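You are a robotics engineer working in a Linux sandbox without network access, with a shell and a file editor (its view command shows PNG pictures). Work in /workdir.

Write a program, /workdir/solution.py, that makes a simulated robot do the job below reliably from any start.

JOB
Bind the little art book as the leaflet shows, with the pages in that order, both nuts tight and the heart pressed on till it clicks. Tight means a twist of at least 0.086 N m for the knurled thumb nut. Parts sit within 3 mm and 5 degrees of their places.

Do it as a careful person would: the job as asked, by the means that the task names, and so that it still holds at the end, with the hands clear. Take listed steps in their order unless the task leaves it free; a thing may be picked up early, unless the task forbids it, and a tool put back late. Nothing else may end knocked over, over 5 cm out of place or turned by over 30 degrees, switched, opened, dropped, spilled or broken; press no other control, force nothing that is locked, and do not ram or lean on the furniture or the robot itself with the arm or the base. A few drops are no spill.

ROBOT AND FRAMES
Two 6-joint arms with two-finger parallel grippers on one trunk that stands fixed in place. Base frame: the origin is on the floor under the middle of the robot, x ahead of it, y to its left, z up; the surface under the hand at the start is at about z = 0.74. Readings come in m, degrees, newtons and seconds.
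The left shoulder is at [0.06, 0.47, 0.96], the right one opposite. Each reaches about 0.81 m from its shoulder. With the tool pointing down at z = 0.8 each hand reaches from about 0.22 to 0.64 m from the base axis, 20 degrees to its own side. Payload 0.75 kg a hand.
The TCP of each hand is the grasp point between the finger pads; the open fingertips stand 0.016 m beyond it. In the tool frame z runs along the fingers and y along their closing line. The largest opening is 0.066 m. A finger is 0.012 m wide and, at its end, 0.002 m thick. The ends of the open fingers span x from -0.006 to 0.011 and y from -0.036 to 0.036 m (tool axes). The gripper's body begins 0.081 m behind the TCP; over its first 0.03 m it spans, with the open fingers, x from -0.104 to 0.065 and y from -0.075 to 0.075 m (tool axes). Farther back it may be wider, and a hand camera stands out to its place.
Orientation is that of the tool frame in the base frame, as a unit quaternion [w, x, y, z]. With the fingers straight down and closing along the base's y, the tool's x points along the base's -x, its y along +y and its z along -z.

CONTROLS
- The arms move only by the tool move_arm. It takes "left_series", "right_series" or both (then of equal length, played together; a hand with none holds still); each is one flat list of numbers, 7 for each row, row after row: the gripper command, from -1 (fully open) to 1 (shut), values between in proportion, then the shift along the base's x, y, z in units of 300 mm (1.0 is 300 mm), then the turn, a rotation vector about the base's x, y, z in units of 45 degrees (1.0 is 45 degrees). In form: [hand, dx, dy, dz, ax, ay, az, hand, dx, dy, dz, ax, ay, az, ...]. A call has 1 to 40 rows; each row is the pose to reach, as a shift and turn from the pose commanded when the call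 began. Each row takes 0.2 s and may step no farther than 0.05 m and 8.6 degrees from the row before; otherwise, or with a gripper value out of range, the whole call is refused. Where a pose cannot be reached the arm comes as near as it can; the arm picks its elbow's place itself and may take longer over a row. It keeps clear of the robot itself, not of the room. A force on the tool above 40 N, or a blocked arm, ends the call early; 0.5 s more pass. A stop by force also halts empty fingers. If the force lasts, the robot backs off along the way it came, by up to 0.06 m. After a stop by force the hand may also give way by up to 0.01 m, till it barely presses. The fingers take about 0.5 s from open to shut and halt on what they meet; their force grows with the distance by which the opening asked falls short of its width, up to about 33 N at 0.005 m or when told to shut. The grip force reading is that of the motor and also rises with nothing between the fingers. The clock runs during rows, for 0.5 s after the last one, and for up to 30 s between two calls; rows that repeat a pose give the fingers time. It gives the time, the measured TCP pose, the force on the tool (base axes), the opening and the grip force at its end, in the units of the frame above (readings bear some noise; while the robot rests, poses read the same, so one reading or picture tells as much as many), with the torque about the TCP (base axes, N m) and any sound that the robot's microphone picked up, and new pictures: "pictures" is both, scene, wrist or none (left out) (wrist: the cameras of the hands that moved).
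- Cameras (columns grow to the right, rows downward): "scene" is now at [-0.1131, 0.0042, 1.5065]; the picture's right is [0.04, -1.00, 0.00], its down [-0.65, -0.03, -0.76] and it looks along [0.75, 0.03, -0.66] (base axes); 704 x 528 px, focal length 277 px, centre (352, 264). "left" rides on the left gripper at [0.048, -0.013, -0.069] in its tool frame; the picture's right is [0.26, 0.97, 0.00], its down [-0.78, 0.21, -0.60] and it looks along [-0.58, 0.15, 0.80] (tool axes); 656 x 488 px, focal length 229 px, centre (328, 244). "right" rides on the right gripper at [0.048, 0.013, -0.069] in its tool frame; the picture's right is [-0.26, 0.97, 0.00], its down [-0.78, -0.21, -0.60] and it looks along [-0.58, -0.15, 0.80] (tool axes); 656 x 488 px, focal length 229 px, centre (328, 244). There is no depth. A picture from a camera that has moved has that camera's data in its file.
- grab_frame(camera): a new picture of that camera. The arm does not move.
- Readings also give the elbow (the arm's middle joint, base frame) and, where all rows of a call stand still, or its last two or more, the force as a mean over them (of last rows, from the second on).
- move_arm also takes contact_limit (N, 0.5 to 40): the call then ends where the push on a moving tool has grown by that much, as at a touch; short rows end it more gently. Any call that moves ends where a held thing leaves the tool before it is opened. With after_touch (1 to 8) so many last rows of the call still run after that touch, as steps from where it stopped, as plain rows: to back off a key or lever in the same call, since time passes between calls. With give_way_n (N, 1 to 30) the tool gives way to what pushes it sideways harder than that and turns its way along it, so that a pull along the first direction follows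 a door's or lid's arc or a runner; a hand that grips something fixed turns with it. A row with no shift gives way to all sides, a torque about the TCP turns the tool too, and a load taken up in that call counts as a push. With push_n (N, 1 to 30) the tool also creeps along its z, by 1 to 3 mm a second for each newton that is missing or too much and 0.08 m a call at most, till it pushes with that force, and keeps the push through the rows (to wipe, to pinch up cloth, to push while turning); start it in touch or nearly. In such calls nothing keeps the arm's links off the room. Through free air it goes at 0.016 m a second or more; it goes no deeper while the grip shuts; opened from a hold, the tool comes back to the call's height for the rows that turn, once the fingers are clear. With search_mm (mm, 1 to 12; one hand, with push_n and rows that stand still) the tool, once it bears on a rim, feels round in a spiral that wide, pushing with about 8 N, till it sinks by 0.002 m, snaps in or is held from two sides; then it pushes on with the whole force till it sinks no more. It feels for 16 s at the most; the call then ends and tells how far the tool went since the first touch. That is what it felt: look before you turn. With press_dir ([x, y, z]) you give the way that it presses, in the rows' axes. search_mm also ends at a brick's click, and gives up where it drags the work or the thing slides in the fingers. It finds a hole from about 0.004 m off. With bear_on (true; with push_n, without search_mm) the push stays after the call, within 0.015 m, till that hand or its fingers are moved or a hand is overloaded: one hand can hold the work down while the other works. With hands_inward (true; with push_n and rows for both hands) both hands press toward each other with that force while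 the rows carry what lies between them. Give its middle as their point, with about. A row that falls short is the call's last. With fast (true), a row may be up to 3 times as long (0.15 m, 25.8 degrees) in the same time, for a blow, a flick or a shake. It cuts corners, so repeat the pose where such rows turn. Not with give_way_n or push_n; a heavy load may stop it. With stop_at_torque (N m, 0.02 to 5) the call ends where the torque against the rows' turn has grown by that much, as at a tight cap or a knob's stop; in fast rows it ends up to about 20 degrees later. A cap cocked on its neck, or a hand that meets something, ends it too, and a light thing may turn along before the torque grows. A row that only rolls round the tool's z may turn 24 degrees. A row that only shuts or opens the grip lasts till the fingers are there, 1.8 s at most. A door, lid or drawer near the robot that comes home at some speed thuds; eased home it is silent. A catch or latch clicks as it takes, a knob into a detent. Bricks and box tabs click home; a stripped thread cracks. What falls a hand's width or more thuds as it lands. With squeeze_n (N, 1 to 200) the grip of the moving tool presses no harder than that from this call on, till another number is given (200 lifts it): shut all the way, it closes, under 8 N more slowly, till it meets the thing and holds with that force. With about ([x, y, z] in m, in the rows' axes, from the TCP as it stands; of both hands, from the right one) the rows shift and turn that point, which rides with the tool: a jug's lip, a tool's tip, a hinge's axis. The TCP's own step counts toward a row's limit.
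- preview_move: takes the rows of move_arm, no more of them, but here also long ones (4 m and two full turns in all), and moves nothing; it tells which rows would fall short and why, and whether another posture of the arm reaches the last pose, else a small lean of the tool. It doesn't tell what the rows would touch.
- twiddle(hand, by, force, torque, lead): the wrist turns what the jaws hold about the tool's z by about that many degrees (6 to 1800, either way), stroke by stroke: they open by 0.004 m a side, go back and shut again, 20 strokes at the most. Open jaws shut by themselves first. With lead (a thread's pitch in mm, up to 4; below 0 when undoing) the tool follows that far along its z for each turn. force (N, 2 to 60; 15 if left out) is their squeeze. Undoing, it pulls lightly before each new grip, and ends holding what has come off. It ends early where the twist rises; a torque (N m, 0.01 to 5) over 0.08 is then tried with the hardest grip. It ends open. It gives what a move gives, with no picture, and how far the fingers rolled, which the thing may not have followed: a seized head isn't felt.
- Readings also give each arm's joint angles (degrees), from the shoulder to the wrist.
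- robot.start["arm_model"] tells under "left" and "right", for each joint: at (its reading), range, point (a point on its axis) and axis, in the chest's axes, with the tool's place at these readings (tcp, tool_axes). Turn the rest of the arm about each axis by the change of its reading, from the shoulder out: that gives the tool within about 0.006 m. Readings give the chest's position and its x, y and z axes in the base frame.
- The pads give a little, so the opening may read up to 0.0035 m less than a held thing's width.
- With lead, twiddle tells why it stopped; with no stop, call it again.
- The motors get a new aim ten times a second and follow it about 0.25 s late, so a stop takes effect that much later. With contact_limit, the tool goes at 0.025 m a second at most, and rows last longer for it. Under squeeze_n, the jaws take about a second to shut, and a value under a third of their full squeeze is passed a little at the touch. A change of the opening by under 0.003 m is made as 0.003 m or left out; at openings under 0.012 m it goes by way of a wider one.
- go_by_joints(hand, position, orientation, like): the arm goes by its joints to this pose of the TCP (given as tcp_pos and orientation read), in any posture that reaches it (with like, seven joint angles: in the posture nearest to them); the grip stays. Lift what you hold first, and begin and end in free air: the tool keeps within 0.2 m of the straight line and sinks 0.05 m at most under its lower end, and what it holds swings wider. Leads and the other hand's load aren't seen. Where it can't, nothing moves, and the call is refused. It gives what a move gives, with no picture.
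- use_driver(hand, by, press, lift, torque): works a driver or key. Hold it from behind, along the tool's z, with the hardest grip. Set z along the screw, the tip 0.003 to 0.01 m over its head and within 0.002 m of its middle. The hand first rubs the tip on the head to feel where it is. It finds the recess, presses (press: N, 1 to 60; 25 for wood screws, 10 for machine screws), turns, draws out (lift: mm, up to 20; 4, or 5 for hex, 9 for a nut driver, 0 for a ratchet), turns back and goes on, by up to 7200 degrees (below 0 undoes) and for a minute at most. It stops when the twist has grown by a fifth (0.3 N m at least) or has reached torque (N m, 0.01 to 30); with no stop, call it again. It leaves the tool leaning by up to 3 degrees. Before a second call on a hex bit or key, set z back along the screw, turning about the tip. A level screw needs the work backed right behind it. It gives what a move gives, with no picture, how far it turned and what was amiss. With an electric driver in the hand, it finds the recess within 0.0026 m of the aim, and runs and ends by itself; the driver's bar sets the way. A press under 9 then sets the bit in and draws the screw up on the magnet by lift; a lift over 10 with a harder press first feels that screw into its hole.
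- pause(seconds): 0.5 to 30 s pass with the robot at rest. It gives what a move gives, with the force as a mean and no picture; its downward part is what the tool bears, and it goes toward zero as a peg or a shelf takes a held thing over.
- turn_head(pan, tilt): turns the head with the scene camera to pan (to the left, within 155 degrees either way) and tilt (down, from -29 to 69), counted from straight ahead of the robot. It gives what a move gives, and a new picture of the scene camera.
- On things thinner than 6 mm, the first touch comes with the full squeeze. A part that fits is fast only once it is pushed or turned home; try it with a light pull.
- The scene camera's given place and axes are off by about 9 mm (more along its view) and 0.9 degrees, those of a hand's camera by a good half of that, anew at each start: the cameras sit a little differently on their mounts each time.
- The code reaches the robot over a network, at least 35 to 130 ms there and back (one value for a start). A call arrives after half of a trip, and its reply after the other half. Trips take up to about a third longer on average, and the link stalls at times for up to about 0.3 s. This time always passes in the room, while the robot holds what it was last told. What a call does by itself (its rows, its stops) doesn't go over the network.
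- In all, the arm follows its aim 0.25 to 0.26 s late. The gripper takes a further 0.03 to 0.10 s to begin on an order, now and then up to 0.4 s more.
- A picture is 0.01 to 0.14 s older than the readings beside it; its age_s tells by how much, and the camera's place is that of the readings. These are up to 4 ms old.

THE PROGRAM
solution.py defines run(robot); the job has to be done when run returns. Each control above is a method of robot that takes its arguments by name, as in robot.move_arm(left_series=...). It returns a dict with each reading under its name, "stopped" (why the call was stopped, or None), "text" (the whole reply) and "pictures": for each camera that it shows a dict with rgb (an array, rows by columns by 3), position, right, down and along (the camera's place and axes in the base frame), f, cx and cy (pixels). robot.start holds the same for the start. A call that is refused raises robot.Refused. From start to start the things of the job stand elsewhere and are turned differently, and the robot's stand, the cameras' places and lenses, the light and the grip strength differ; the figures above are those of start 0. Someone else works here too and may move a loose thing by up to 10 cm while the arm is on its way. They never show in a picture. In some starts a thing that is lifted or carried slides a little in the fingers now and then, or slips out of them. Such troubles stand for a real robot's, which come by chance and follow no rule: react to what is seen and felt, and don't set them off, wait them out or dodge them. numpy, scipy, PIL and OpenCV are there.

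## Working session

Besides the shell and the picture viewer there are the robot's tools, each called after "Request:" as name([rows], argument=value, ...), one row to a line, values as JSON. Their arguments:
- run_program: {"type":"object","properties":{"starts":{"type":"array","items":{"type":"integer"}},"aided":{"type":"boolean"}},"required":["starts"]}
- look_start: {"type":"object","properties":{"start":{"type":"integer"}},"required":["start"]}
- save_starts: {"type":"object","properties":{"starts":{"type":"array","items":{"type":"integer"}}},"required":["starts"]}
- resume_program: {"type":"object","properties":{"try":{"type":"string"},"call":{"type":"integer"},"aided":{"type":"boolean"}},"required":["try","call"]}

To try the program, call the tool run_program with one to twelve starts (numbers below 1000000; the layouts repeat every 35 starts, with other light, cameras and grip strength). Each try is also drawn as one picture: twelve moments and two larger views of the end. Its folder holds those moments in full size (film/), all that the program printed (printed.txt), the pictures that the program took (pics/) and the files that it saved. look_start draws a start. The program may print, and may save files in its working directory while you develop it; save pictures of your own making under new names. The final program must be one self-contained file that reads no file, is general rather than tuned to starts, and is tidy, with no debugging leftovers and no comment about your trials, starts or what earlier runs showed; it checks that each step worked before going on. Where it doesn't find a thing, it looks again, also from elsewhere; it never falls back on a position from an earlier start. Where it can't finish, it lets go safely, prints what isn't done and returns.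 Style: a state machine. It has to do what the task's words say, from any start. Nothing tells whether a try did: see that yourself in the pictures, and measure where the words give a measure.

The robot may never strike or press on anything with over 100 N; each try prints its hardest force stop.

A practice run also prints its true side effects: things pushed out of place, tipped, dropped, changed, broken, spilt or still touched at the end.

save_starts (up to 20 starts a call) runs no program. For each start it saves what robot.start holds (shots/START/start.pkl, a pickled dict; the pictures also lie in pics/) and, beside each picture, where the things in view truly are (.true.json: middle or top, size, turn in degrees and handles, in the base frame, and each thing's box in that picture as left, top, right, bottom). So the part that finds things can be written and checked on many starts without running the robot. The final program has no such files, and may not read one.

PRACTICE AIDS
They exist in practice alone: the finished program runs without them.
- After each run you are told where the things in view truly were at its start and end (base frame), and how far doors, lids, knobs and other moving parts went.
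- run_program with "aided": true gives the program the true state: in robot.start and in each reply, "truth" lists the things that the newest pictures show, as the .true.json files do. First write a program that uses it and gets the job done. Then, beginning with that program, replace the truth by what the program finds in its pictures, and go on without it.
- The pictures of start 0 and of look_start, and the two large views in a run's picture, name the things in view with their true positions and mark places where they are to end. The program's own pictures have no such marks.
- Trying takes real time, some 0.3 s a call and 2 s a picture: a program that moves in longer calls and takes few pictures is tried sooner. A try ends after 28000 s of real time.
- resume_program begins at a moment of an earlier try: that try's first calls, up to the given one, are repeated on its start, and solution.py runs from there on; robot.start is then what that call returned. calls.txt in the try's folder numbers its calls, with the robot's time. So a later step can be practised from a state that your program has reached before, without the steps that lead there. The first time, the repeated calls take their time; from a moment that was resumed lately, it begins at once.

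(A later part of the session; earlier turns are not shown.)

```bash
cd /workdir; cat src/f_plan.py
```

```text
# ---------------------------------------------------------------------------------------------
# Planning
# ---------------------------------------------------------------------------------------------

RAKE_GAP = 6 * MM
TOPPLE = 110 * DEG  # how far a page is turned before it is left to fall on its other face


@dataclass(eq=False)
class Hold:
    """A way to take a part: the tool's pose in the part's frame, the width between the pads, the
    opening before they close, and how far the fingertips overlap what they take. Only some holds
    are fit for the assembly itself. One without a width is a rake: the fingers stand behind the part."""
    tool: np.ndarray
    width: float
    opening: float
    depth: float
    cost: float
    assembles: bool = False


def pads_at(point, below, yaw, lean):
    """The tool with its pads round a point, reaching so far below it (mm, degrees)."""
    tool, lean = pointing(yaw * DEG, lean * DEG), lean * DEG
    beyond = (below * MM - PAD_WIDTH / 2 * abs(np.sin(lean))) / np.cos(lean)
    return shift(*np.multiply(point, MM) - tool[:3, :3] @ (FINGERTIP - [0, 0, beyond])) @ tool


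def heart_grasp(yaw):
    """The point between the pads (mm) and their distance, where one of them is on a lobe of the
    heart, or on both, and the other on what lies opposite."""
    outline, (along, closing) = HEART.outlines[0], turn("z", yaw * DEG)[:2, :2].T
    bulge = outline @ closing * np.sign(closing[1] + 0.01)
    offset = np.mean(outline[bulge > bulge.max() - 0.2 * MM] @ along)
    span = outline[abs(outline @ along - offset) < PAD_WIDTH / 2] @ closing
    return np.r_[offset * along + (span.min() + span.max()) / 2 * closing, 0] / MM, np.ptp(span)


@functools.lru_cache
def holds(shape):
    """All the holds for lifting a shape. A slight lean away from the camera gives it the best view."""
    half, width, around = shape.thickness / 2 / MM, shape.size[1], range(0, 360, 15)
    depths = [(2 * half - short, extra) for short, extra in ((2.5, 0), (4.5, 1), (6, 2.5))]
    if shape is BACK_COVER:
        return [Hold(pads_at((x, 0, 36), 12, yaw, lean), 4.5 * MM, 30 * MM, 4 * MM, abs(lean + 5) / 20, True)
                for x in (-36, 36) for yaw in around for lean in range(-45, 46, 15)]
    if shape is NUT:
        upright = [Hold(shift(z=FINGERTIP[2] - 8.5 * MM) @ pointing(yaw * DEG), 22 * MM, 34 * MM, 8.5 * MM, 0, True)
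                   for yaw in around]
        return upright + [Hold(pads_at((0, 0, 0), depth, yaw, lean), 22 * MM, 34 * MM, depth * MM, abs(lean) / 20 + extra)
                          for yaw in around for lean in range(-60, 61, 10) for depth, extra in depths]
    if shape is HEART:
        return [Hold(pads_at(centre, depth, yaw, lean), width, width + 12 * MM, depth * MM,
                     abs(lean) / 20 + extra + (abs(yaw) != 90), abs(yaw) == 90 and abs(lean) <= 15 and not extra)
                for yaw in range(-135, 181, 45) for centre, width in [heart_grasp(yaw)]
                for lean in range(-65, 66, 5) for depth, extra in depths]
    return [Hold(pads_at((0, shape.middle[1] / MM, -half), half + reach, yaw, lean), width, min(width + 10 * MM, FULL_OPENING),
                 shape.thickness + reach * MM, abs(lean - best) / 20 + extra, lean <= 10)
            for yaw in (0, 180) for lean in range(-45, 46, 5) for reach, best, extra in ((2, -20, 0), (0.7, 0, 3))]


@functools.lru_cache
def end_holds(shape):
    """Holds near the ends of a board, for taking it off a pile or standing it up."""
    return [replace(hold, tool=shift(x * MM) @ hold.tool, cost=hold.cost + 0.5, assembles=False)
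            for hold in holds(shape) for x in (-42, 42) if shape in BOARDS]


@functools.lru_cache
def drags(shape, way):
    """The holds for dragging a board in one direction of its y axis. Spread fingers keep it straight.
    Shut ones at the middle of its edge, or a pinch on its stud, can lean any way and so reach farther."""
    edge, result = shape.middle[1] - way * shape.size[1] / 2, []
    slanted = [(yaw, lean) for yaw in range(0, 360, 15) for lean in range(25, 51, 5)]
    rakes = [(yaw, lean, FULL_OPENING) for yaw in (90, -90) for lean in range(-45, 46, 5)]
    for (yaw, lean, opening), reach in itertools.product(rakes + [(*slant, 0.0) for slant in slanted], (1.5, 0)):
        tool = pads_at((0, 0, -shape.thickness / MM), reach, yaw, lean)
        points = apply(tool, hand_points(opening, 60))
        x, y, _ = max(points[points[:, 2] < 0], key=lambda point: way * point[1])
        result.append(Hold(shift(0 if opening else -x, edge - y - way * RAKE_GAP) @ tool, 0.0, opening,
                           shape.thickness + reach * MM, abs(lean) / 30 + 2 * (not opening) + 2 * (not reach)))
    for yaw, lean in slanted if shape is FRONT_COVER else ():
        tool = shift(*STUD[:2], -1 * MM) @ pointing(yaw * DEG, lean * DEG) @ shift(*-FINGERTIP - [PAD_WIDTH / 2, 0, 0])
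        result.append(Hold(tool, 4 * MM, 18 * MM, STUD[2] + 1 * MM, lean / 30 + 0.5))
    return result


class Way(Enum):
    """How a move ends: in the book, set down somewhere, toppled over, or dragged."""
    BIND = auto()
    SET_DOWN = auto()
    TURN_OVER = auto()
    DRAG = auto()


@dataclass
class Move:
    part: Part
    arm: Arm
    hold: Hold
    target: np.ndarray
    way: Way
    cost: float


def strain(arm, hold, pose, relief, fine=False):
    """What it costs an arm to hold a part so at that pose; infinite where it has no reach or no room.
    A nearly stretched arm is too coarse for fine work."""
    tool = pose @ hold.tool
    spare = arm.spare(tool) - 24 * MM * fine
    if spare < 6 * MM or arm.spare(shift(z=45 * MM) @ tool) < 0:
        return np.inf
    if relief.clearance(apply(tool, hand_points(hold.opening))) < -1 * MM or not keeps_off_stand(arm, tool, hold.opening):
        return np.inf
    return max(0.0, 1 - spare / (50 * MM)) ** 2


class Planner:
    """Finds the arm, the hold and, if need be, the stop by which a part gets to one of its places."""

    def __init__(self, shop, part, without=()):
        self.shop, self.part, self.relief = shop, part, shop.relief(without=[part, *without])
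        astray = shop.astray(part)
        options = holds(part.shape) + end_holds(part.shape) * (astray or part.face_down)
        self.grips = [(arm, hold) for arm in shop.arms for hold in options]
        self.starts = self.usable(self.grips, shift(z=2 * MM * astray) @ part.pose,
                                  shop.relief() if part.shape is BACK_COVER else self.relief)

    def usable(self, grips, pose, relief, fine=False):
        """The grips that work at a pose with their costs, the best first."""
        rated = [(hold.cost + strain(arm, hold, pose, relief, fine), arm, hold) for arm, hold in grips]
        return sorted((entry for entry in rated if entry[0] < np.inf), key=lambda entry: entry[0])

    def best(self, targets, way=Way.BIND):
        """The best move to one of the targets with one of the grips that work at the start."""
        best = None
        if way is Way.SET_DOWN and self.part.shape in (NUT, HEART):
            targets = [self.askew(target) for target in targets]
        for cost, arm, hold in self.starts:
            if best and best.cost < cost:
                break
            for target in targets if hold.assembles or way is not Way.BIND else ():
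                roll = abs(wrap(yaw_of(target) - yaw_of(self.part.pose)))
                total = cost + strain(arm, hold, target, self.relief, way is Way.BIND) + 0.1 * roll
                if total < (best.cost if best else np.inf):
                    best = Move(self.part, arm, hold, target, way, total)
        return best

    def askew(self, stop):
        """A small part keeps the tilt that it has, comes down on its rim and falls flat when let go."""
        pose = stop @ inverse(levelled(self.part.pose)) @ self.part.pose
        return shift(z=self.part.lowest(stop) - self.part.lowest(pose)) @ pose

    def direct(self, places):
        """The move straight into the book. A page that lies face down is first turned over, and a
        small part that may lie askew is first laid flat somewhere."""
        if self.part.face_down:
            return self.turn_over()
        return self.best(places) if self.part.shape not in (NUT, HEART) or self.shop.on_bare_mat(self.part) else None

    def stops(self, near):
        """Free places to lie on the rails or on the mat, those near a pose first."""
        shop, shape = self.shop, self.part.shape
        thin, half = shape in BOARDS, WORK_AREA / 2
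        xs, ys = (np.arange(0.035 - end, end - 0.034, step) for end, step in zip(half, (0.01, 0.02)))
        spots = [(x, y, RAIL_TOP - MAT_TOP, 0.0) for x in shop.tracks for y in ys if thin]
        spots += [(x, y, 0.0, 0.3) for x in xs for y in ys]
        spots.sort(key=lambda spot: spot[3] + distance(shop.mat @ shift(*spot[:3]), near))
        margins = [[x, y, 0] for x in (-15 * MM, 15 * MM) for y in (-15 * MM, 15 * MM)]
        footprint = np.concatenate([self.part.underside() + margin for margin in margins])
        own = 0 if thin else (yaw_of(self.part.pose) - yaw_of(shop.mat)) / DEG
        for x, y, z, _ in spots:
            for yaw in range(0, 360, 360 if shape is NUT else 180 if z else 90 if thin else 45):
                pose = shop.mat @ level(x, y, z + shape.thickness, (own + yaw) * DEG) @ shift(*-shape.middle)
                if self.relief.clearance(apply(pose, footprint)) > -0.5 * MM and not shop.in_the_way(self.part, pose, shop.site):
                    yield pose

    def final_relief(self):
        relief = Relief(self.relief)
        relief.add(apply(self.shop.site @ shift(z=POST_HEIGHT), self.shop.back.corners()), 25 * MM)
        return relief

    def handy(self, pose, fine):
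        """Whether the part could still be taken at a pose once the book has grown."""
        return any(strain(arm, hold, pose, self.final_relief) < np.inf for arm, hold in self.grips if hold.assembles >= fine)

    def awkward(self):
        """Whether the part had better be moved before the book is built."""
        part, shop = self.part, self.shop
        return shop.in_the_way(part, part.pose, shop.site) or not (shop.on_bare_mat(part) and self.handy(part.pose, False))

    def aside(self, spots):
        """The move that gets the part out of the book's way, and away from some other spots."""
        stops = (stop for stop in self.stops(self.part.pose)
                 if all(distance(stop, spot) > 0.09 for spot in spots) and self.handy(stop, True))
        moves = filter(None, (self.best([stop], Way.SET_DOWN) for stop in stops)) if self.starts else ()
        return min(itertools.islice(moves, 20), key=lambda move: move.cost, default=None)

    def turn_over(self):
        """The move that stands a page on one end, so that it topples onto a free place. The hand
        should then be well above the table, and neither it nor the forearm turned far."""
        half, moves = PAGE.size[0] / 2, []
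        ends = [shift(-way * half) @ turn("y", way * TOPPLE) @ shift(-way * half) for way in (1, -1)]
        options = [(cost, arm, hold, end) for cost, arm, hold in self.starts for end in ends if (end @ hold.tool)[2, 2] < 0]
        stops = (stop for stop in self.stops(self.part.pose) if self.handy(stop, True))
        for stop in itertools.islice(stops, 0, 300, 5) if options else ():
            for cost, arm, hold, end in options:
                target = level(*stop[:2, 3], MAT_TOP, yaw_of(stop)) @ end
                cost += strain(arm, hold, shift(z=-12 * MM) @ target, self.relief, fine=True)
                cost += 6 * (end @ hold.tool)[2, 2] + arm.joints_for(target @ hold.tool)[3] ** 2
                if cost < np.inf:
                    moves.append(Move(self.part, arm, hold, target, Way.TURN_OVER, cost))
        return min(moves, key=lambda move: move.cost, default=None)

    def ends(self, places):
        """The grips that work at one of a part's places."""
        return list(dict.fromkeys((arm, hold) for place in places
                                  for _, arm, hold in self.usable(self.grips, place, self.relief, True) if hold.assembles))

    def by_stop(self, places):
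        """The first of two moves that get the part to one of its places."""
        ends, moves = self.ends(places), []
        takers = {arm for _, arm, _ in self.starts}, {arm for arm, _ in ends}
        for stop in self.stops(places[0]) if all(takers) else ():
            if not all(any(distance(stop, shift(*arm.shoulder)) < 0.7 for arm in arms) for arms in takers):
                continue
            onward = self.usable(ends, stop, self.relief)
            move = onward and self.best([stop], Way.SET_DOWN)
            if move:
                move.cost += onward[0][0] + 0.02 * len(moves)
                moves.append(move)
                if len(moves) == 12:
                    break
        return min(moves, key=lambda move: move.cost, default=None)

    def by_drag(self, places):
        """Drag a board toward where a hand can grip it, if possible the hand that binds it."""
        part, ends, moves = self.part, self.ends(places), []
        large = self.shop.relief(without=[part, *self.shop.nuts, self.shop.heart])
        for way in (1, -1) if part.shape in BOARDS else ():
            stops = [shift(*way * length * levelled(part.pose)[:3, 1]) @ part.pose for length in np.arange(10, 180, 10) * MM]
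            stops = list(itertools.takewhile(lambda stop: large.clearance(apply(stop, part.underside())) > -3.5 * MM, stops))
            if self.shop.piled(part) and stops and not self.shop.well_on_mat(apply(stops[-1], part.shape.middle)):
                continue
            goals = [(cost + 2 * ((arm, hold) not in ends) + k / 15, k + 1) for k, stop in enumerate(stops)
                     for cost, arm, hold in self.usable(ends if self.starts else self.grips, stop, self.relief)]
            if not goals:
                continue
            onward, count = min(goals)
            grips = [(arm, hold) for arm in self.shop.arms for hold in drags(part.shape, way)]
            for cost, arm, hold in self.usable(grips, part.pose, self.relief):
                for k, stop in enumerate(stops[:count if hold.opening else min(count, 5)]):
                    if strain(arm, hold, stop, self.relief) == np.inf:
                        break
                    moves.append(Move(part, arm, hold, stop, Way.DRAG, cost + onward + 2 * np.sqrt(count - k - 1)))
        return min(moves, key=lambda move: move.cost, default=None)

    def by_clearing(self, places):
        """Move a small part away that stands in the way of this one, or of the stop that it needs."""
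        small = [part for part in self.shop.loose if part.shape in (NUT, HEART) and part is not self.part]
        unhindered = Planner(self.shop, self.part, without=small)
        move = unhindered.direct(places) or unhindered.by_stop(places) or unhindered.by_drag(places)
        if not (move and small):
            return None
        spots = [pose @ shift(*self.part.shape.middle) for pose in (self.part.pose, move.target)]
        nearest = min(small, key=lambda part: min(distance(part.pose, spot) for spot in spots))
        return Planner(self.shop, nearest).aside(spots)

    def by_shifting(self, places):
        """Drag the book by its uppermost board, away from a part that lies too close beside it."""
        shop = self.shop
        if shop.top is shop.back or self.starts or not Planner(shop, self.part, without=shop.seats).starts:
            return None
        book, moves = Planner(shop, shop.top), []
        book.relief = shop.relief(without=[self.part, *shop.seats])
        for step in lattice(range(-45, 46, 15), range(-45, 46, 15), [0]):
            sites = [shift(*share * step) @ shop.back.pose for share in (0.5, 1)]
            gain = min(room_beside(site, self.part) for site in sites) - room_beside(shop.back.pose, self.part)
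            if gain > 4 * MM and all(stands_free(shop, site, book.relief) for site in sites):
                if move := book.best([shift(*step) @ shop.top.pose], Way.DRAG):
                    move.cost -= gain / (10 * MM)
                    moves.append(move)
        return min(moves, key=lambda move: move.cost, default=None)


def room_beside(site, part):
    """The gap between a part and the book at a site."""
    local = apply(inverse(site) @ part.pose, part.underside()) - BACK_COVER.middle
    return (abs(local[:, :2]) - BACK_COVER.size / 2).max(1).min()


def reach_over(shop, site):
    """How much reach the better arm has left when it stands upright over the posts."""
    return max(min(arm.spare(shift(*tip) @ pointing(0)) for tip in apply(site @ shift(z=POST_HEIGHT), POSTS))
               for arm in shop.arms)


def stands_free(shop, site, relief):
    """Whether the book would stand on free mat at a site, and in easy reach."""
    footprint = np.concatenate([shop.back.underside() + [x, 0, 1.5 * MM] for x in (-8 * MM, 8 * MM)])
    return (shop.well_on_mat(apply(site, BACK_COVER.middle)) and relief.clearance(apply(site, footprint)) >= 0
            and reach_over(shop, site) >= 33 * MM)


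def choose_site(shop):
    """Where to build the book: on bare mat, with its spine to the rear like the pages', where the
    parts get most easily and a hand can stand upright over both posts."""
    small, half = [*shop.nuts, shop.heart], WORK_AREA / 2
    bare = shop.relief(without=[shop.back, *small])
    planners = [Planner(shop, part, [shop.back, *small]) for part in (*shop.pages, *shop.spacers, shop.front)]
    sites = [shop.mat @ shift(x, y, BACK_COVER.thickness) @ shift(*-BACK_COVER.middle)
             for x in np.arange(-half[0], half[0], 0.012) for y in np.arange(0.035 - half[1], half[1] - 0.035, 0.015)]

    def cost(site):
        if not stands_free(shop, site, bare):
            return np.inf
        moves = [planner.best([site @ shift(z=7 * MM) @ turn("z", yaw)
                               for yaw in np.arange(planner.part.shape.symmetry) * np.pi]) for planner in planners]
        return (sum(min(move.cost, 3) if move else 3 for move in moves) + 4 * max(0, 1 - reach_over(shop, site) / (100 * MM))
                + sum(2 * shop.in_the_way(part, part.pose, site) for part in small) + 2 * (site is not shop.back.pose))

    if abs(wrap(yaw_of(shop.back.pose) - yaw_of(shop.mat))) < 25 * DEG and all(Planner(shop, part).starts for part in small):
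        sites.append(shop.back.pose)
    return min(sites, key=cost)
```

```bash
cd /workdir; cat src/e_work.py
```

```text
# ---------------------------------------------------------------------------------------------
# The table, and getting about there
# ---------------------------------------------------------------------------------------------

WORK_AREA = MAT.size - np.array([38, 26]) * MM
# Hand poses for the first pictures: yaw, lean and the camera's height over the table.
SURVEY_LOOKS = ((90, -25, 0.15), (60, -10, 0.2), (0, -15, 0.16), (-50, 15, 0.2), (-90, 20, 0.17), (0, 15, 0.19),
                (100, 0, 0.17))


class Workshop:
    """What the robot knows of the table, and how it moves and looks about there."""

    def __init__(self, robot):
        self.robot, self.head = robot, Head()
        self.arms = [Arm(robot, side) for side in ("left", "right")]
        self.pages = [Part(colour + " page", PAGE, SHADES.get(colour, (colour,))) for colour in PAGE_ORDER]
        self.spacers = [Part("spacer", SPACER, ("white",)) for _ in self.pages]
        self.front = Part("front cover", FRONT_COVER, ("dark",))
        self.back = Part("back cover", BACK_COVER, ("dark",))
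        self.nuts = [Part("nut", NUT, ("brass", "umber", "yellow", "white")) for _ in POSTS]
        self.heart = Part("heart", HEART, ("crimson", "pink"))
        self.parts = [*self.pages, *self.spacers, self.back, self.front, *self.nuts, self.heart]
        self.seats = {self.back: np.eye(4)}
        self.arm = self.carried = self.held = self.site = self.mat = None
        self.furniture = Relief()
        self.furniture.add([[0, -1, 0], [STAND_FRONT, -1, 0], [STAND_FRONT, 1, 0], [0, 1, 0]], 0, STAND_TOP)

    # The book: its parts have their seats in the back cover's frame

    @property
    def loose(self):
        return [part for part in self.parts if part not in self.seats]

    @property
    def top(self):
        """The uppermost board of the book."""
        return [part for part in self.seats if part.shape not in (NUT, HEART)][-1]

    @property
    def stack_top(self):
        """The frame between the posts on top of the boards that are bound so far."""
        return self.back.pose @ shift(z=self.seats[self.top][2, 3])

    @property
    def tips(self):
        """The frame between the tips of the posts."""
        return self.back.pose @ shift(z=POST_HEIGHT)

    def place_book(self, pose):
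        """Note that the book stands under that frame between its posts."""
        self.site = level(*pose[:2, 3], MAT_TOP + BACK_COVER.thickness, yaw_of(pose))
        for part, seat in self.seats.items():
            part.pose = self.site @ seat

    def bind(self, part, seat):
        """Note that a part has become one with the book; seat is its pose on top of the stack."""
        self.seats[part] = shift(z=self.seats[self.top][2, 3]) @ seat
        part.pose, part.lost, part.on_posts = self.back.pose @ self.seats[part], False, part.shape in BOARDS

    def settle(self, part, pose):
        """Note where a part has been seen. Its tilt and height show less well than its place; on bare mat they are known."""
        part.pose, part.lost = pose, False
        if part in self.seats and part is not self.back:
            self.place_book(levelled(pose) @ inverse(self.seats[part]))
        elif self.mat is not None and self.on_bare_mat(part):
            middle = shift(*part.shape.middle[:2], -part.shape.thickness / 2)
            flat = levelled(pose @ middle) @ inverse(middle)
            part.pose = shift(z=max(0.0, MAT_TOP - part.lowest(flat))) @ flat

    def well_on_mat(self, point):
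        return (abs(apply(inverse(self.mat), point)[:2]) < WORK_AREA / 2 - 20 * MM).all()

    def on_bare_mat(self, part):
        points = apply(part.pose, part.underside())
        inside = (abs(apply(inverse(self.mat), points.mean(0))[:2]) < MAT.size / 2 - 4 * MM).all()
        free = self.furniture.clearance(points * [1, 1, 0] + [0, 0, MAT_TOP]) > -1 * MM
        return inside and free and points[:, 2].mean() < MAT_TOP + 3 * MM

    def piled(self, part):
        """Whether a loose part lies on a board."""
        return part not in self.seats and any(part.lies_on(other) for other in self.known(part)
                                              if other.shape not in (NUT, HEART))

    def astray(self, part):
        """Whether a part lies as after a fall, with little room for the fingertips under its edges."""
        return self.piled(part) or part.shape in BOARDS and part.pose[2, 2] < np.cos(5 * DEG)

    # Room

    def relief(self, without=()):
        relief = Relief(self.furniture)
        for part in self.parts:
            if part.pose is not None and part is not self.carried and part not in without:
                for corners in part.corners(), *(ORNAMENTS if part.shape is PAGE else ()):
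                    relief.add(apply(part.pose, corners), 1.5 * MM)
                for tip in apply(self.tips, POSTS) if part is self.back else ():
                    relief.add([tip], 7 * MM)
        return relief

    def in_the_way(self, part, pose, site):
        """Whether a part at that pose would be under the book or too near it for the fingers."""
        local = apply(inverse(site) @ pose, part.underside()) - BACK_COVER.middle
        return part is not self.back and bool((abs(local[:, :2]) < BACK_COVER.size / 2 + 16 * MM).all(1).any())

    def room(self, arm, tool, relief):
        """The gap under the hand and its load at a pose; negative also where the arm cannot go."""
        opening = max(arm.opening, FULL_OPENING * (1 - arm.grip) / 2)
        if arm.spare(tool) < -4 * MM or not keeps_off_stand(arm, tool, opening):
            return -1.0
        points = hand_points(opening)
        if self.carried:
            points = np.concatenate([points, apply(self.held, self.carried.underside())])
        return relief.clearance(apply(tool, points))

    def take(self, arm):
        """Make an arm the working one; the other gets out of its way."""
        if self.arm not in (None, arm):
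            self.park()
        self.arm = arm
        if not arm.aim_known:
            arm.take_aim()
        return arm

    def travel(self, goal, margin=18 * MM):
        """Go up, across and down to a pose, no higher than the way needs."""
        arm, relief, here = self.arm, self.relief(), self.arm.tool
        first, last = (min(margin, self.room(arm, pose, relief) - 3 * MM) for pose in (here, goal))
        if last < -10 * MM:
            raise Setback("there is no room for the hand")
        for rise, inward in sorted(itertools.product(np.arange(0, 0.3, 0.01), (0, 0.05, 0.1)), key=sum):
            height = min(here[2, 3], goal[2, 3]) + rise
            up, over = (arm.drawn_in(shift(-inward, 0, max(0, height - pose[2, 3])) @ pose) for pose in (here, goal))
            legs = (up, over, margin, 30), (here, up, first, 8), (over, goal, last, 8)
            if all(self.room(arm, pose, relief) > least
                   for start, end, least, count in legs for pose in arm.line(start, end, np.linspace(0, 1, count))):
                break
        else:
            raise Setback("there is no free way for the hand")
        route = [end for start, end in ((here, up), (up, over), (over, goal)) if abs(gap(start, end)).max() > 1e-4]
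        arm.glide(*route, speed=0.15 if self.carried else 0.22)

    def park(self):
        self.travel(shift(0.3, 0.5 * self.arm.sign, 1.03) @ pointing(0))
        self.arm = None

    def best_arm(self, point):
        """The arm that stands upright over a point with most reach to spare."""
        return max(self.arms, key=lambda arm: arm.spare(shift(*point) @ pointing(0)) + 0.03 * (arm is self.arm))

    # Pictures

    def snap(self):
        return View(self.arm.photograph(), self.arm)

    def vantage(self, target, yaw, lean, height, relief):
        """A pose that has the target in the clear part of the picture, drawn in till it is free and
        in reach. Returns how far it had to be drawn in, and the pose."""
        arm, tool = self.arm, pointing(yaw, lean)
        sight = tool[:3, :3] @ [-0.25, 0, 1]
        tool[:3, 3] = target + sight / sight[2] * height - tool[:3, :3] @ arm.mount[:3, 3]
        start = shift(max(0, 0.27 - tool[0, 3])) @ tool
        way = np.array([0.32, 0.3 * arm.sign, tool[2, 3] + 0.08]) - start[:3, 3]
        for share in np.linspace(0, 1, 30):
            pose = shift(*share * way) @ start
            if arm.spare(pose) > 3 * MM and self.room(arm, pose, relief) > 20 * MM:
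                return distance(pose, tool), pose
        return np.inf, None

    def look_at(self, target, yaw, lean, height, leeway=25 * MM):
        """A list with one picture of the target, or an empty one if there is no pose for it. Where
        the hand cannot stand as asked, within some leeway, it looks outward from its shoulder."""
        relief, bearing = self.relief(), np.arctan2(*(target - self.arm.shoulder)[1::-1])
        options = []
        for stance in (yaw, lean), (bearing, 0.0), (bearing, 15 * DEG), (bearing, 30 * DEG):
            options.append(self.vantage(target, *stance, height, relief))
            if options[-1][0] < leeway:
                break
        _, pose = min(options, key=lambda option: option[0])
        if pose is None:
            return []
        self.travel(pose)
        return [self.snap()]

    def close_views(self, target, tool):
        """Two pictures of a point, taken with the open hand turned about as in that pose."""
        yaw, lean = np.arctan2(-tool[0, 1], tool[1, 1]), np.clip(-np.arcsin(tool[2, 0]), -45 * DEG, 10 * DEG)
        self.arm.set_opening(FULL_OPENING)
        return [view for side, height in ((1, 0.15), (-1, 0.135))
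                for view in self.look_at(target + side * 25 * MM * tool[:3, 1], yaw, lean, height)]

    def look_round(self, centre, inner, outer, attempt):
        """Pictures of that part of the table that lies between two distances from a point; a second
        attempt takes them from nearer by and from other sides."""
        offsets = [offset for offset in [np.zeros(3), *lattice(range(-490, 500, 140), range(-770, 780, 140), [0])]
                   if inner <= np.linalg.norm(offset) < outer]
        targets = [np.r_[(centre + offset)[:2], MAT_TOP if offset.any() else min(centre[2], MAT_TOP + 60 * MM)]
                   for offset in offsets]
        targets = [target for target in targets if (abs(apply(inverse(self.mat), target)[:2]) < WORK_AREA / 2 + 0.1).all()]
        views = []
        for arm in sorted(self.arms, key=lambda arm: arm is not self.arm):
            own = [target for target in targets if (target[1] > 0) == (arm.sign > 0)]
            for target, yaw in zip(own, itertools.cycle((-40, 50, 100) if attempt else (70, 0, 35))):
                self.take(arm).set_opening(FULL_OPENING)
                views += self.look_at(target, arm.sign * yaw * DEG, -10 * DEG, 0.16 if attempt else 0.19, leeway=0.05)
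        return views

    # Finding things

    def known(self, part):
        """The other parts whose places are known and do not depend on this one's."""
        return [other for other in self.parts if not (other is part or other.lost or other is self.carried)
                and not (part in self.seats and other in self.seats)]

    def occupied(self, part, pose):
        """Whether at that pose the part would run through, or lie under, another one."""
        points = apply(pose, part.underside() * [1, 1, 0.3])
        for other in self.known(part):
            local = apply(inverse(other.pose), points) - other.shape.middle
            if np.mean((abs(local[:, :2]) < other.shape.size / 2).all(1) & (local[:, 2] < 1 * MM)) > 0.15:
                return True
        return False

    def afloat(self, part, pose):
        """Whether at that pose the part would rest on nothing."""
        return self.relief(without=[part]).clearance(apply(pose, part.underside())) > 6 * MM

    def search(self, parts, views, low, high, z=MAT_TOP + 10 * MM, piled=False):
        """Look for lost parts with their tops at about a height, in pictures of a patch of the table:
        on its free parts, or also piled on things of another colour."""
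        plan = Plan(views, low, high, z, 2 * MM)
        rows, columns = np.moveaxis(self.furniture.cells(plan.grid), -1, 0)
        for kind in dict.fromkeys((part.shape, part.colours) for part in parts):
            wanted = [part for part in parts if (part.shape, part.colours) == kind]
            taken = (self.furniture.heights[rows, columns] > 0.77) | (plan.grid[..., 0] < 0.19)
            for other in self.known(wanted[0]):
                if not piled or other.colours == wanted[0].colours:
                    taken |= plan.within(other.shape, other.pose, 1 * MM)
            for measure in (presence, likeness) if kind[1] in GREYS else (likeness,):
                for score, guess in plan.spot(wanted[0], len(wanted) + 6, taken, measure) if wanted else ():
                    pose = examine(views, wanted[0], guess) if wanted and score > 0.2 else None
                    if not (pose is None or self.occupied(wanted[0], pose) or piled and self.afloat(wanted[0], pose)):
                        self.settle(wanted.pop(0), pose)

    def review(self, first, views, centre, radius):
        """Check all that should lie near a point, and search there for what is lost; one part goes first."""
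        parts = sorted([self.top, *self.loose], key=lambda part: part is not first)
        for part in parts:
            if not part.lost and np.linalg.norm((part.middle - centre)[:2]) < radius:
                pose = examine(views, part, part.pose)
                part.lost = pose is None
                if pose is not None:
                    self.settle(part, pose)
        patch = np.maximum(centre[:2] - radius - 0.08, (0.15, -0.6)), np.minimum(centre[:2] + radius + 0.08, (0.9, 0.8))
        stack = 0.0 if self.back.pose is None else self.seats[self.top][2, 3]
        for rise, piled in (0, False), (0, True), (stack, True), (stack + 10 * MM, True):
            lost = [part for part in parts if part.lost]
            if lost:
                self.search(lost, views, *patch, MAT_TOP + 8 * MM + rise, piled)

    def survey(self):
        """Find the pages, calibrate both arms on them, and find everything else."""
        for arm in self.arms:
            self.take(arm)
        self.park()
        scene = View(self.robot.turn_head(pan=8, tilt=50)["pictures"]["scene"], self.head)
        self.head.grey = mat_grey([scene])
        plan = Plan([scene], (0.2, -0.45), (0.8, 0.75), RAIL_TOP + PAGE.thickness, 3 * MM)
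        for page in self.pages:
            self.settle(page, plan.spot(page, 1, ~plan.known, likeness)[0][1])
        low, high = np.min([page.middle for page in self.pages], 0), np.max([page.middle for page in self.pages], 0)
        views = self.first_pictures(low, high)
        calibrate([scene] + views, self.pages, (60, 60, 40, 30, 20, 12, 6))
        for page in self.pages:
            page.pose = right_way_round(views, page, page.pose)
        self.enter_leaflet(scene)
        patch = low[:2] - (0.12, 0.3), high[:2] + (0.17, 0.15)
        self.search(self.spacers, views, *patch)
        boards = [part for part in self.pages + self.spacers if not part.lost]
        for part in boards:
            part.pose = level(*part.pose[:2, 3], RAIL_TOP + part.shape.thickness, yaw_of(part.pose))
        calibrate([scene] + views, boards, (4, 3, 2, 2))
        self.enter_mat(boards, views)
        self.search([self.back], views + [scene], *patch, MAT_TOP + BACK_COVER.thickness)
        self.search([self.front, *self.nuts, self.heart], views + [scene], *patch)

    def first_pictures(self, low, high):
        """Pictures of the pages and their surroundings from many sides, taken from a safe height."""
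        bare, self.furniture = self.furniture, Relief(self.furniture)
        for x, z in (0, 0.81), (high[0] + 0.07, 1.05):
            self.furniture.add([[x, -1, 0], [1, -1, 0], [1, 1, 0], [x, 1, 0]], 0, z)
        views = []
        try:
            for arm in self.arms:
                nearest = sorted(self.pages, key=lambda page: np.linalg.norm(page.middle - arm.shoulder))
                targets = [page.middle for page in nearest[:4 if arm.sign > 0 else 3]]
                looks = list(zip(SURVEY_LOOKS + SURVEY_LOOKS[::-1], itertools.cycle(targets)))
                y = low[1] + (0.175 if arm.sign > 0 else -0.1)
                looks += [((yaw, -15, 0.17), np.array([x, y, low[2]]))
                          for yaw, x in ((90, low[0]), (30, low[0] + 0.05), (90, high[0] - 0.03), (20, high[0] - 0.03))]
                self.take(arm)
                own = [view for (yaw, lean, height), target in looks
                       for view in self.look_at(target, arm.sign * yaw * DEG, lean * DEG, height, leeway=0.3)]
                arm.grey = mat_grey(own)
                views += own
        finally:
            self.furniture = bare
        return views

    def enter_leaflet(self, scene):
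        """The leaflet is the white thing that leans back behind the mat."""
        far, middle = max(page.middle[0] for page in self.pages), np.mean([page.middle[1] for page in self.pages])
        plan = Plan([scene], (far + 0.06, middle - 0.6), (far + 0.4, middle + 0.4), TABLE_TOP + 2 * MM, 3 * MM)
        darkest, brightest = plan.colours.min(-1), plan.colours.max(-1)
        white = cv2.morphologyEx(((darkest > 1.35) & (brightest < 1.3 * darkest)).astype(np.uint8),
                                 cv2.MORPH_CLOSE, np.ones((5, 5)))
        count, labels, stats, _ = cv2.connectedComponentsWithStats(white)
        for label in range(1, count):
            if stats[label, cv2.CC_STAT_AREA] > 1000:
                for step in range(8):
                    self.furniture.add(plan.grid[labels == label] + [0.02 * step, 0, 0], 6 * MM, 0.78 + 0.036 * step)

    def enter_mat(self, boards, views):
        """The mat reaches a little farther than the boards on it, and these lie across pairs of rails."""
        yaw = np.angle(np.mean([np.exp(2j * (yaw_of(part.pose) + np.pi / 2)) for part in boards])) / 2 - np.pi / 2
        corners = apply(turn("z", -yaw), np.concatenate([apply(part.pose, part.corners()) for part in boards]))
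        guess = turn("z", yaw) @ shift(*(corners.min(0) + corners.max(0))[:2] / 2, MAT_TOP)
        mat = Part("mat", MAT, ("mat",))
        self.mat, _, _ = fit(views, mat, guess, np.array([10 * MM, 10 * MM, 1e-5, 1e-5, 1e-5, 0.01]), (20, 14, 8, 4, 2))
        self.furniture.add(apply(self.mat, mat.corners()), 1.5 * MM, MAT_TOP)
        xs = np.sort(apply(inverse(self.mat), [part.middle for part in boards])[:, 0])
        self.tracks = [group.mean() for group in np.split(xs, np.flatnonzero(np.diff(xs) > 50 * MM) + 1)]
        for x, side in itertools.product(self.tracks, (-1, 1)):
            ends = [[x + side * 24 * MM, end * WORK_AREA[1] / 2, RAIL_TOP - MAT_TOP] for end in (-1, 1)]
            self.furniture.add(apply(self.mat, ends), 4.5 * MM)
```

```bash
cd /workdir; sed -n 1,400p src/g_job.py
```

```text
# ---------------------------------------------------------------------------------------------
# The job
# ---------------------------------------------------------------------------------------------

class State(Enum):
    SURVEY = auto()
    PLAN = auto()
    LOOK = auto()
    SEARCH = auto()
    LOCATE = auto()
    DRAG = auto()
    PICK = auto()
    SET_DOWN = auto()
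    THREAD = auto()
    SEAT = auto()
    SCREW = auto()
    TIGHTEN = auto()
    PRESS = auto()
    CHECK = auto()
    RECOVER = auto()
    FINISH = auto()
    DONE = auto()


RELEASE_HEIGHT = 3 * MM
PATIENCE = 90  # steps without a part being added to the book
# How far a held part may slide (mm) and swivel (degrees), along and about the tool's axes.
PLAY = {PAGE: (3, 0.25, 3, 0.6, 3, 0.6), NUT: (1.5, 0.25, 0.5, 0.05, 0.05, 0.05), HEART: (2, 0.25, 1, 0.6, 1.2, 3.5)}
# Where a nut is tried on its post (mm, along the tool's x and y); the first is surely beside the hole.
PROBES = (1, 5), (1, 0), (3.2, 0), (-1.2, 0), (0, 2), (2, -2), (2, 2), (0, -2)
# A nut runs free for about six turns and is seated after seven; it takes more where the thread catches late.
FREE_RUN, MOST_TURNS = 2260 * DEG, 3600 * DEG
TIGHT = 0.14  # N m: the twist that is asked for, with a margin for the fingertips' friction on the cover
PROOFS = 3  # tests that a nut has to withstand, and one more for each in which it gives


class Binder(Workshop):
    """The states of the job; each does one step, checks it, and names the next state."""

    def __init__(self, robot):
        super().__init__(robot)
        self.part = self.move = self.failed = self.reason = self.trouble = self.doubted = None
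        self.steps = self.setbacks = self.helps = self.record = 0
        self.slack = []  # the nuts that are on, but not known to be tight
        self.proofs = {}  # for those that resist, how many tests they have withstood
        self.twists = {nut: [] for nut in self.nuts}
        self.turned = dict.fromkeys(self.nuts, 0.0)
        self.complaints, self.clues = [], []

    def step(self, state):
        """Run one state. Whatever goes wrong in it leads to RECOVER, and too long without progress to FINISH."""
        self.steps += 1
        if len(self.seats) > self.record:
            self.record, self.steps = len(self.seats), 0
        if self.steps > PATIENCE and not self.carried or self.steps > PATIENCE + 10:
            self.complaints.append(f"The work does not get on ({self.reason or 'no step has failed'}).")
            state = State.FINISH
        try:
            return getattr(self, "do_" + state.name.lower())()
        except Exception as setback:
            log("SETBACK", state.name, repr(setback), "" if isinstance(setback, Setback) else __import__("traceback").format_exc())  #DEV
            self.setbacks, self.reason = self.setbacks + 1, str(setback)
            self.failed = self.failed if state is State.RECOVER else state
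            return State.RECOVER

    # Finding and planning

    def do_survey(self):
        self.survey()
        log("lost", [part.name for part in self.parts if part.lost])  #DEV
        return State.PLAN if self.back.lost else State.LOCATE

    def next_parts(self):
        """The parts of which one has to be moved next, and the places that it may go to."""
        step = gap(self.back.pose, self.site)
        if np.linalg.norm(step[:3]) > 10 * MM or np.linalg.norm(step[3:]) > 10 * DEG:
            return [self.back], [self.site]
        order = [*itertools.chain(*(([page], self.spacers) for page in self.pages)), [self.front], self.nuts, self.nuts,
                 [self.heart]]
        parts = [part for part in order[len(self.seats) - 1] if part not in self.seats]
        shape, seat = parts[0].shape, self.stack_top @ shift(z=parts[0].shape.thickness)
        if shape is NUT:
            return parts, [seat @ shift(*self.free_post) @ turn("z", yaw * DEG) for yaw in range(0, 360, 15)]
        if shape is HEART:
            return parts, [self.stack_top @ HEART_SEAT]
        return parts, [seat @ level(0, 0, RELEASE_HEIGHT, k * np.pi) for k in range(shape.symmetry)]

    @property
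    def free_post(self):
        seats = [self.seats[nut][0, 3] for nut in self.nuts if nut in self.seats]
        return POSTS[1] if seats and seats[0] < 0 else POSTS[0]

    def do_plan(self):
        self.setbacks = self.helps = 0
        for part in self.parts:
            if part.pose is None or part is self.top and part.lost:
                return self.miss(part)
        if self.slack:
            self.part = self.slack[0]
            return State.TIGHTEN
        if not self.loose:
            return State.FINISH
        if self.loose == [self.heart] and self.clicked:
            return State.CHECK
        if self.site is None:
            self.site = choose_site(self)
            log("site", apply(self.site, BACK_COVER.middle) * 1000)  #DEV
        for part in (*self.nuts, self.heart) if len(self.seats) < 3 and self.steps < PATIENCE / 2 else ():
            if (planner := Planner(self, part)).awkward() and (move := planner.aside([])):
                return self.adopt(move)
        parts, places = self.next_parts()
        for part in sorted(self.loose, key=lambda part: -part.pose[2, 3]):
            if not part.lost and self.piled(part):
                planner = Planner(self, part)
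                if move := part in parts and planner.direct(places) or planner.aside([]):
                    return self.adopt(move)
        planners = [Planner(self, part) for part in parts if not part.lost]
        if not planners:
            return self.miss(parts[0])
        planners.sort(key=lambda planner: planner.starts[0][0] if planner.starts else np.inf)
        ways = Planner.direct, Planner.by_stop, Planner.by_drag, Planner.by_clearing, Planner.by_shifting
        for means, planner in itertools.product(ways, planners):
            if move := means(planner, places):
                return self.adopt(move)
        if self.doubted is not parts[0]:
            self.doubted = parts[0]
            return self.miss(parts[0])
        self.complaints.append(f"No hand can take the {parts[0].name} where it lies.")
        return State.FINISH

    def adopt(self, move):
        self.move, self.part = move, move.part
        log("PLAN", self.part.name, move.arm.side, move.way.name, self.part.middle * 1000, move.target[:3, 3] * 1000, move.cost)  #DEV
        return State.LOOK

    def miss(self, part, views=()):
        """Note that a part is not where some pictures should show it, so that it is searched for."""
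        self.part, self.clues, part.lost = part, list(views), True
        self.trouble = self.mat[:3, 3] if part.pose is None else part.middle
        return State.SEARCH

    def do_look(self):
        part, expected = self.part, self.part.pose
        self.take(self.move.arm)
        views = self.close_views(part.middle, expected @ self.move.hold.tool)
        pose = examine(views, part, expected)
        if pose is None:
            return self.miss(part, views)
        self.settle(part, pose)
        step = gap(expected, part.pose)
        log("  seen", step[:3] * 1000, step[3:] / DEG)  #DEV
        was_face_down, part.face_down = part.face_down, part.shape is PAGE and shows_blank_side(views, pose)
        if np.linalg.norm(step[:3]) > 5 * MM or np.linalg.norm(step[3:]) > 10 * DEG or part.face_down != was_face_down:
            return State.PLAN
        return State.DRAG if self.move.way is Way.DRAG else State.PICK

    def do_search(self):
        """Look round the place of some trouble, ever wider while the part in work is not found, and then
        all over again. The pictures that missed it serve only at first, since it may have been moving."""
        part, views = self.part, []
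        for attempt, (inner, outer) in itertools.product(range(2), ((0.0, 0.12), (0.12, 0.25), (0.25, 0.9))):
            views = views * bool(inner) + self.look_round(self.trouble, inner, outer, attempt)
            self.review(part, views + self.clues, self.trouble, outer)
            self.clues = []
            log("  searched", outer, len(views), [part.name for part in self.parts if part.lost])  #DEV
            if part.lost:
                continue
            if self.over_post(part):
                self.mount(part)
                part.on_posts = True
            return State.SEAT if self.over_posts(part) else State.LOCATE
        self.complaints.append(f"The {part.name} cannot be found.")
        return State.FINISH

    def over_posts(self, part):
        """Whether a loose board lies with its holes at the posts."""
        return part.shape in BOARDS and part not in self.seats and distance(part.pose, self.back.pose) < 8 * MM

    def over_post(self, part):
        """Whether a loose nut stands with its hole at the free post."""
        return (part.shape is NUT and part not in self.seats and self.top is self.front
                and distance(part.pose, self.back.pose @ shift(*self.free_post)) < 3 * MM)

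    def book_views(self, point):
        tool = self.back.pose @ pointing((1 + self.arm.sign) * np.pi / 2, -20 * DEG)
        return self.close_views(point, tool)

    def do_locate(self):
        top = self.top
        if top.pose is None:
            return self.miss(top)
        self.take(self.best_arm(top.middle))
        views = self.book_views(top.middle)
        for guess in self.top_guesses():
            if (pose := examine(views, top, guess)) is not None:
                log("  located", gap(top.pose, pose)[:3] * 1000, gap(top.pose, pose)[3:] / DEG)  #DEV
                self.settle(top, pose)
                return State.PLAN
        return self.miss(top, views)

    # Moving parts

    def reach_round(self, tool, opening, depth):
        """Come down to a pose with the fingers open; the last stretch, of that depth, is straight."""
        arm = self.arm
        arm.set_opening(opening)
        self.travel(arm.drawn_in(shift(z=depth + 30 * MM) @ tool))
        if arm.home_in(shift(z=depth) @ tool, np.eye(4), 1.2 * MM, tries=4) > 2.5 * MM:
            raise Setback("the hand does not come to rest over the " + self.part.name)
        short = arm.sink(arm.tool[2, 3] - tool[2, 3])
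        if distance(arm.tool, tool) > 2.5 * MM and short < 1.5 * MM:
            arm.creep(gap(arm.tool, tool)[:3] * [1, 1, 0])
        return short

    def take_hold(self):
        """Close the fingers on a part. On one that lies astray they keep bearing on what is under it."""
        part, arm, hold, astray = self.part, self.arm, self.move.hold, self.astray(self.part)
        short = self.reach_round(part.pose @ hold.tool, hold.opening, hold.depth + 2 * MM)
        log("  sunk", short * 1000, gap(arm.tool, part.pose @ hold.tool)[:3] * 1000)  #DEV
        if short > (hold.depth if astray else min(hold.depth - 1.2 * MM, 3 * MM)):
            raise Setback("the fingers do not get round the " + part.name)
        if hold.width:
            if not astray:
                arm.ease()
            arm.squeeze(15 if part.shape in BOARDS else 30)
            log("  gripped", arm.opening * 1000, arm.reply[arm.side + "_gripper_force"])  #DEV
            if not arm.grips(hold.width):
                raise Setback("the fingers have not closed on the " + part.name)

    def do_drag(self):
        part, arm, pinched = self.part, self.arm, self.move.hold.width > 0
        self.take_hold()
        way = gap(part.pose, self.move.target)[:3] * [1, 1, 0]
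        end = shift(*way) @ arm.tool
        self.settle(part, shift(*way) @ part.pose)
        if pinched:
            arm.glide(end, speed=0.04)
            arm.release()
        else:
            arm.glide(shift(*way / np.linalg.norm(way) * RAKE_GAP) @ end, end, speed=0.04)
        arm.rise(self.clear_height())
        return State.LOCATE if part in self.seats else State.PLAN

    def do_pick(self):
        part, arm, hold = self.part, self.arm, self.move.hold
        self.take_hold()
        held = inverse(arm.tool) @ part.pose
        self.carried, self.held = part, shift(y=(inverse(hold.tool) - held)[1, 3]) @ held
        self.setbacks, part.on_posts = 0, False
        arm.rise(30 * MM)
        log("  lifted", arm.opening * 1000)  #DEV
        if not arm.grips(hold.width):
            raise Setback("the " + part.name + " has stayed behind")
        return self.delivery()

    def delivery(self):
        """The state that brings the carried part to its target."""
        if self.move.way is not Way.BIND or self.part is self.back:
            return State.SET_DOWN
        return {NUT: State.SCREW, HEART: State.PRESS}.get(self.part.shape, State.THREAD)

    def in_hand(self):
        """Measure how the carried part sits in the fingers. The pads centre it between them, so it
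        can only slide and swivel in their plane. Returns the picture, with the part masked."""
        part, hold, view = self.carried, self.move.hold, self.snap()
        tool = view.camera @ inverse(self.arm.camera_in_tool())
        play = np.multiply(PLAY.get(part.shape, PLAY[PAGE]), [MM] * 3 + [DEG] * 3)
        free = play > [0.3 * MM] * 3 + [1 * DEG] * 3
        held = nudge(gap(np.eye(4), self.held @ hold.tool) * free) @ inverse(hold.tool)
        pose, count, share = fit([view], part, tool @ held, play, (20, 12, 6, 3, 2), axes=inverse(held))
        log("  in hand", count, share, gap(np.eye(4), inverse(tool) @ pose @ hold.tool) / ([MM] * 3 + [DEG] * 3))  #DEV
        seen = count >= 8 and share > (0.25 if part.shape in BOARDS else 0.4)
        if not self.arm.grips(hold.width) or not seen and part.shape is not NUT:
            raise Setback("the " + part.name + " does not show in the hand")
        self.held = inverse(tool) @ pose if seen else held
        view.hide(apply(inverse(view.camera) @ tool @ self.held, part.corners()), 3)
        return view

    @property
    def load(self):
        """The pose of the carried part."""
        return self.arm.tool @ self.held

    def lower(self, z, stride=5 * MM):
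        """Lower the carried part to a height. Returns by how much it has stayed above."""
        return self.arm.sink(self.load[2, 3] - z, stride)

    def let_go(self, pose):
        arm = self.arm
        arm.ease()
        arm.release()
        self.carried.pose, self.carried = pose, None
        arm.rise(self.clear_height())

    def clear_height(self):
        """How far the hand has to rise to be clear of what it has been working on."""
        near = self.back.pose is not None and distance(self.arm.tool, self.back.pose) < 0.1
        return np.clip(near * (self.tips[2, 3] + 35 * MM - self.arm.tool[2, 3]) if near else 0, 30 * MM, 0.1)

    def do_set_down(self):
        part, arm, target = self.part, self.arm, self.move.target
        self.travel(arm.drawn_in(shift(z=35 * MM) @ target @ inverse(self.held)))
        if part is not self.back:
            with contextlib.suppress(Setback):
                self.in_hand()
        arm.home_in(shift(z=4 * MM) @ target, self.held, 2 * MM, tries=2)
        short = self.lower(target[2, 3] - 0.5 * MM)
        overhang = part.lowest(self.load) - apply(arm.tool, hand_points(arm.opening))[:, 2].min()
        log("  set down", short * 1000, overhang * 1000)  #DEV
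        if short > 4 * MM + max(0.0, overhang):
            raise Setback("something lies under the " + part.name)
        self.let_go(level(*target[:2, 3], part.lowest(target) + part.shape.thickness, yaw_of(target)))
        if self.move.way is Way.TURN_OVER:
            part.face_down = False
            return self.miss(part)
        if self.setbacks:
            return State.SEARCH
        return State.LOCATE if part is self.back else State.PLAN

    # Boards

    def find_posts(self, view, posts=POSTS):
        """Refine the book's place by the tips of its posts. Returns their frame, or None if one does not show."""
        spread = np.array([0.7 * MM, 0.7 * MM, 0.5 * MM, 1e-4, 1e-4, 0.8 * DEG])
        tips, _, _ = fit([view], Part("posts", Pins(posts), ()), self.tips, spread, (4, 3, 2))
        shares = [fit([view], Part("post", Pins([post]), ()), tips, spread / 100, (2,))[2] for post in posts]
        log("  posts", np.array(shares), gap(self.tips, tips)[:3] * 1000, gap(self.tips, tips)[5] / DEG)  #DEV
        if min(shares) < 0.35:
            return None
        self.place_book(tips)
        return tips

    def top_guesses(self):
        """Where the book's uppermost board may be: where it was, or turned about one of the posts."""
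        angles, posts = np.array([12, -12, 24, -24, 36, -36]) * DEG, apply(self.back.pose, POSTS)
        return [self.top.pose] + [shift(*post) @ turn("z", angle) @ shift(*-post) @ self.top.pose
                                  for angle in angles for post in posts]

    def find_book(self, views):
        """Refine the book's place by its uppermost board."""
        fits = []
        for guess in self.top_guesses():
            fits.append(fit(views, self.top, guess, ANYHOW * [1, 1, 0.5, 1, 1, 1], (12, 6, 4, 2, 2)))
            if fits[-1][2] > 0.65:
                break
        pose, count, share = max(fits, key=lambda found: found[1])
        log("  book", len(fits), count, share, gap(self.top.pose, pose)[:3] * 1000, gap(self.top.pose, pose)[3:] / DEG)  #DEV
        if count < 15 or share < 0.45:
            raise Setback("the book is not where it was")
        self.place_book(levelled(pose) @ inverse(self.seats[self.top]))

    def aim_at_posts(self, view, posts=POSTS):
        """The frame between the tips, as they show in a picture or else as the uppermost board does."""
        undisturbed = self.top is not self.front and not self.setbacks
        tips = self.find_posts(view, posts) if undisturbed else None
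        if tips is None:
            self.find_book([view])
            tips = self.find_posts(view, posts)
        return self.tips if tips is None else tips

    def beside_posts(self, goal, posts=POSTS):
        """Bring the load near a goal, to where the camera sees the tips past it and past the fingers."""
        view, relief = self.in_hand(), self.relief()
        sight = cv2.distanceTransform(np.pad(view.clear, 1), cv2.DIST_L2, 3)
        points = apply(self.tips, np.concatenate([posts, posts - [0, 0, 6 * MM]]))
        steps, options = lattice(range(-90, 91, 6), range(-78, 79, 6), (20, 35, 50)), []
        for yaw in np.arange(-30, 31, 15):
            tool = goal @ turn("z", yaw * DEG) @ inverse(self.held)
            pixels = view.pixels(apply(inverse(tool @ self.arm.camera_in_tool()), points - steps[:, None]))
            margins = map_coordinates(sight, pixels.T[::-1] + 1, order=0).min(0)
            costs = np.linalg.norm(steps, axis=1) / MM + abs(yaw) + 8 * np.maximum(0, 14 - margins)
            options += [(cost, shift(*step) @ tool) for cost, step in zip(costs, steps)]
        for cost, pose in sorted(options, key=lambda option: option[0]):
            if self.arm.spare(pose) > 5 * MM and self.room(self.arm, pose, relief) > 10 * MM:
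                log("  beside", cost, gap(goal, pose @ self.held)[:3] * 1000, gap(goal, pose @ self.held)[5] / DEG)  #DEV
                return self.travel(pose)
        raise Setback("the hand cannot get near the posts")

    def facing(self, pose):
        """The seat on top of the stack for the board in work, the way round that is nearest to a pose."""
        halves = round(wrap(yaw_of(pose) - yaw_of(self.back.pose)) / np.pi) * (self.part.shape.symmetry - 1)
        return level(0, 0, self.part.shape.thickness, halves * np.pi)

    def work_down(self, z, stride, wiggles):
        """Lower the carried board to a height; where it catches, bear on it lightly and wiggle it.
        Returns whether it has got there."""
        arm, angles = self.arm, [angle * DEG for angle in range(3, 3 + wiggles)]
        while (short := self.lower(z, stride)) > 1.5 * MM:
            while self.load[2, 3] - z > short - 1.2 * MM:
                log("  caught", short * 1000, gap(self.load, self.tips @ self.facing(self.move.target))[:3] * 1000, arm.force)  #DEV
                if not angles:
                    return False
                arm.bear_down(7)
                arm.wiggle(angles.pop(0))
        return True

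    def do_thread(self):
        """Put a board over the tips, past the step where the posts widen, and down to the stack."""
        arm, over = self.arm, self.facing(self.move.target)
        self.beside_posts(self.tips @ over)
```

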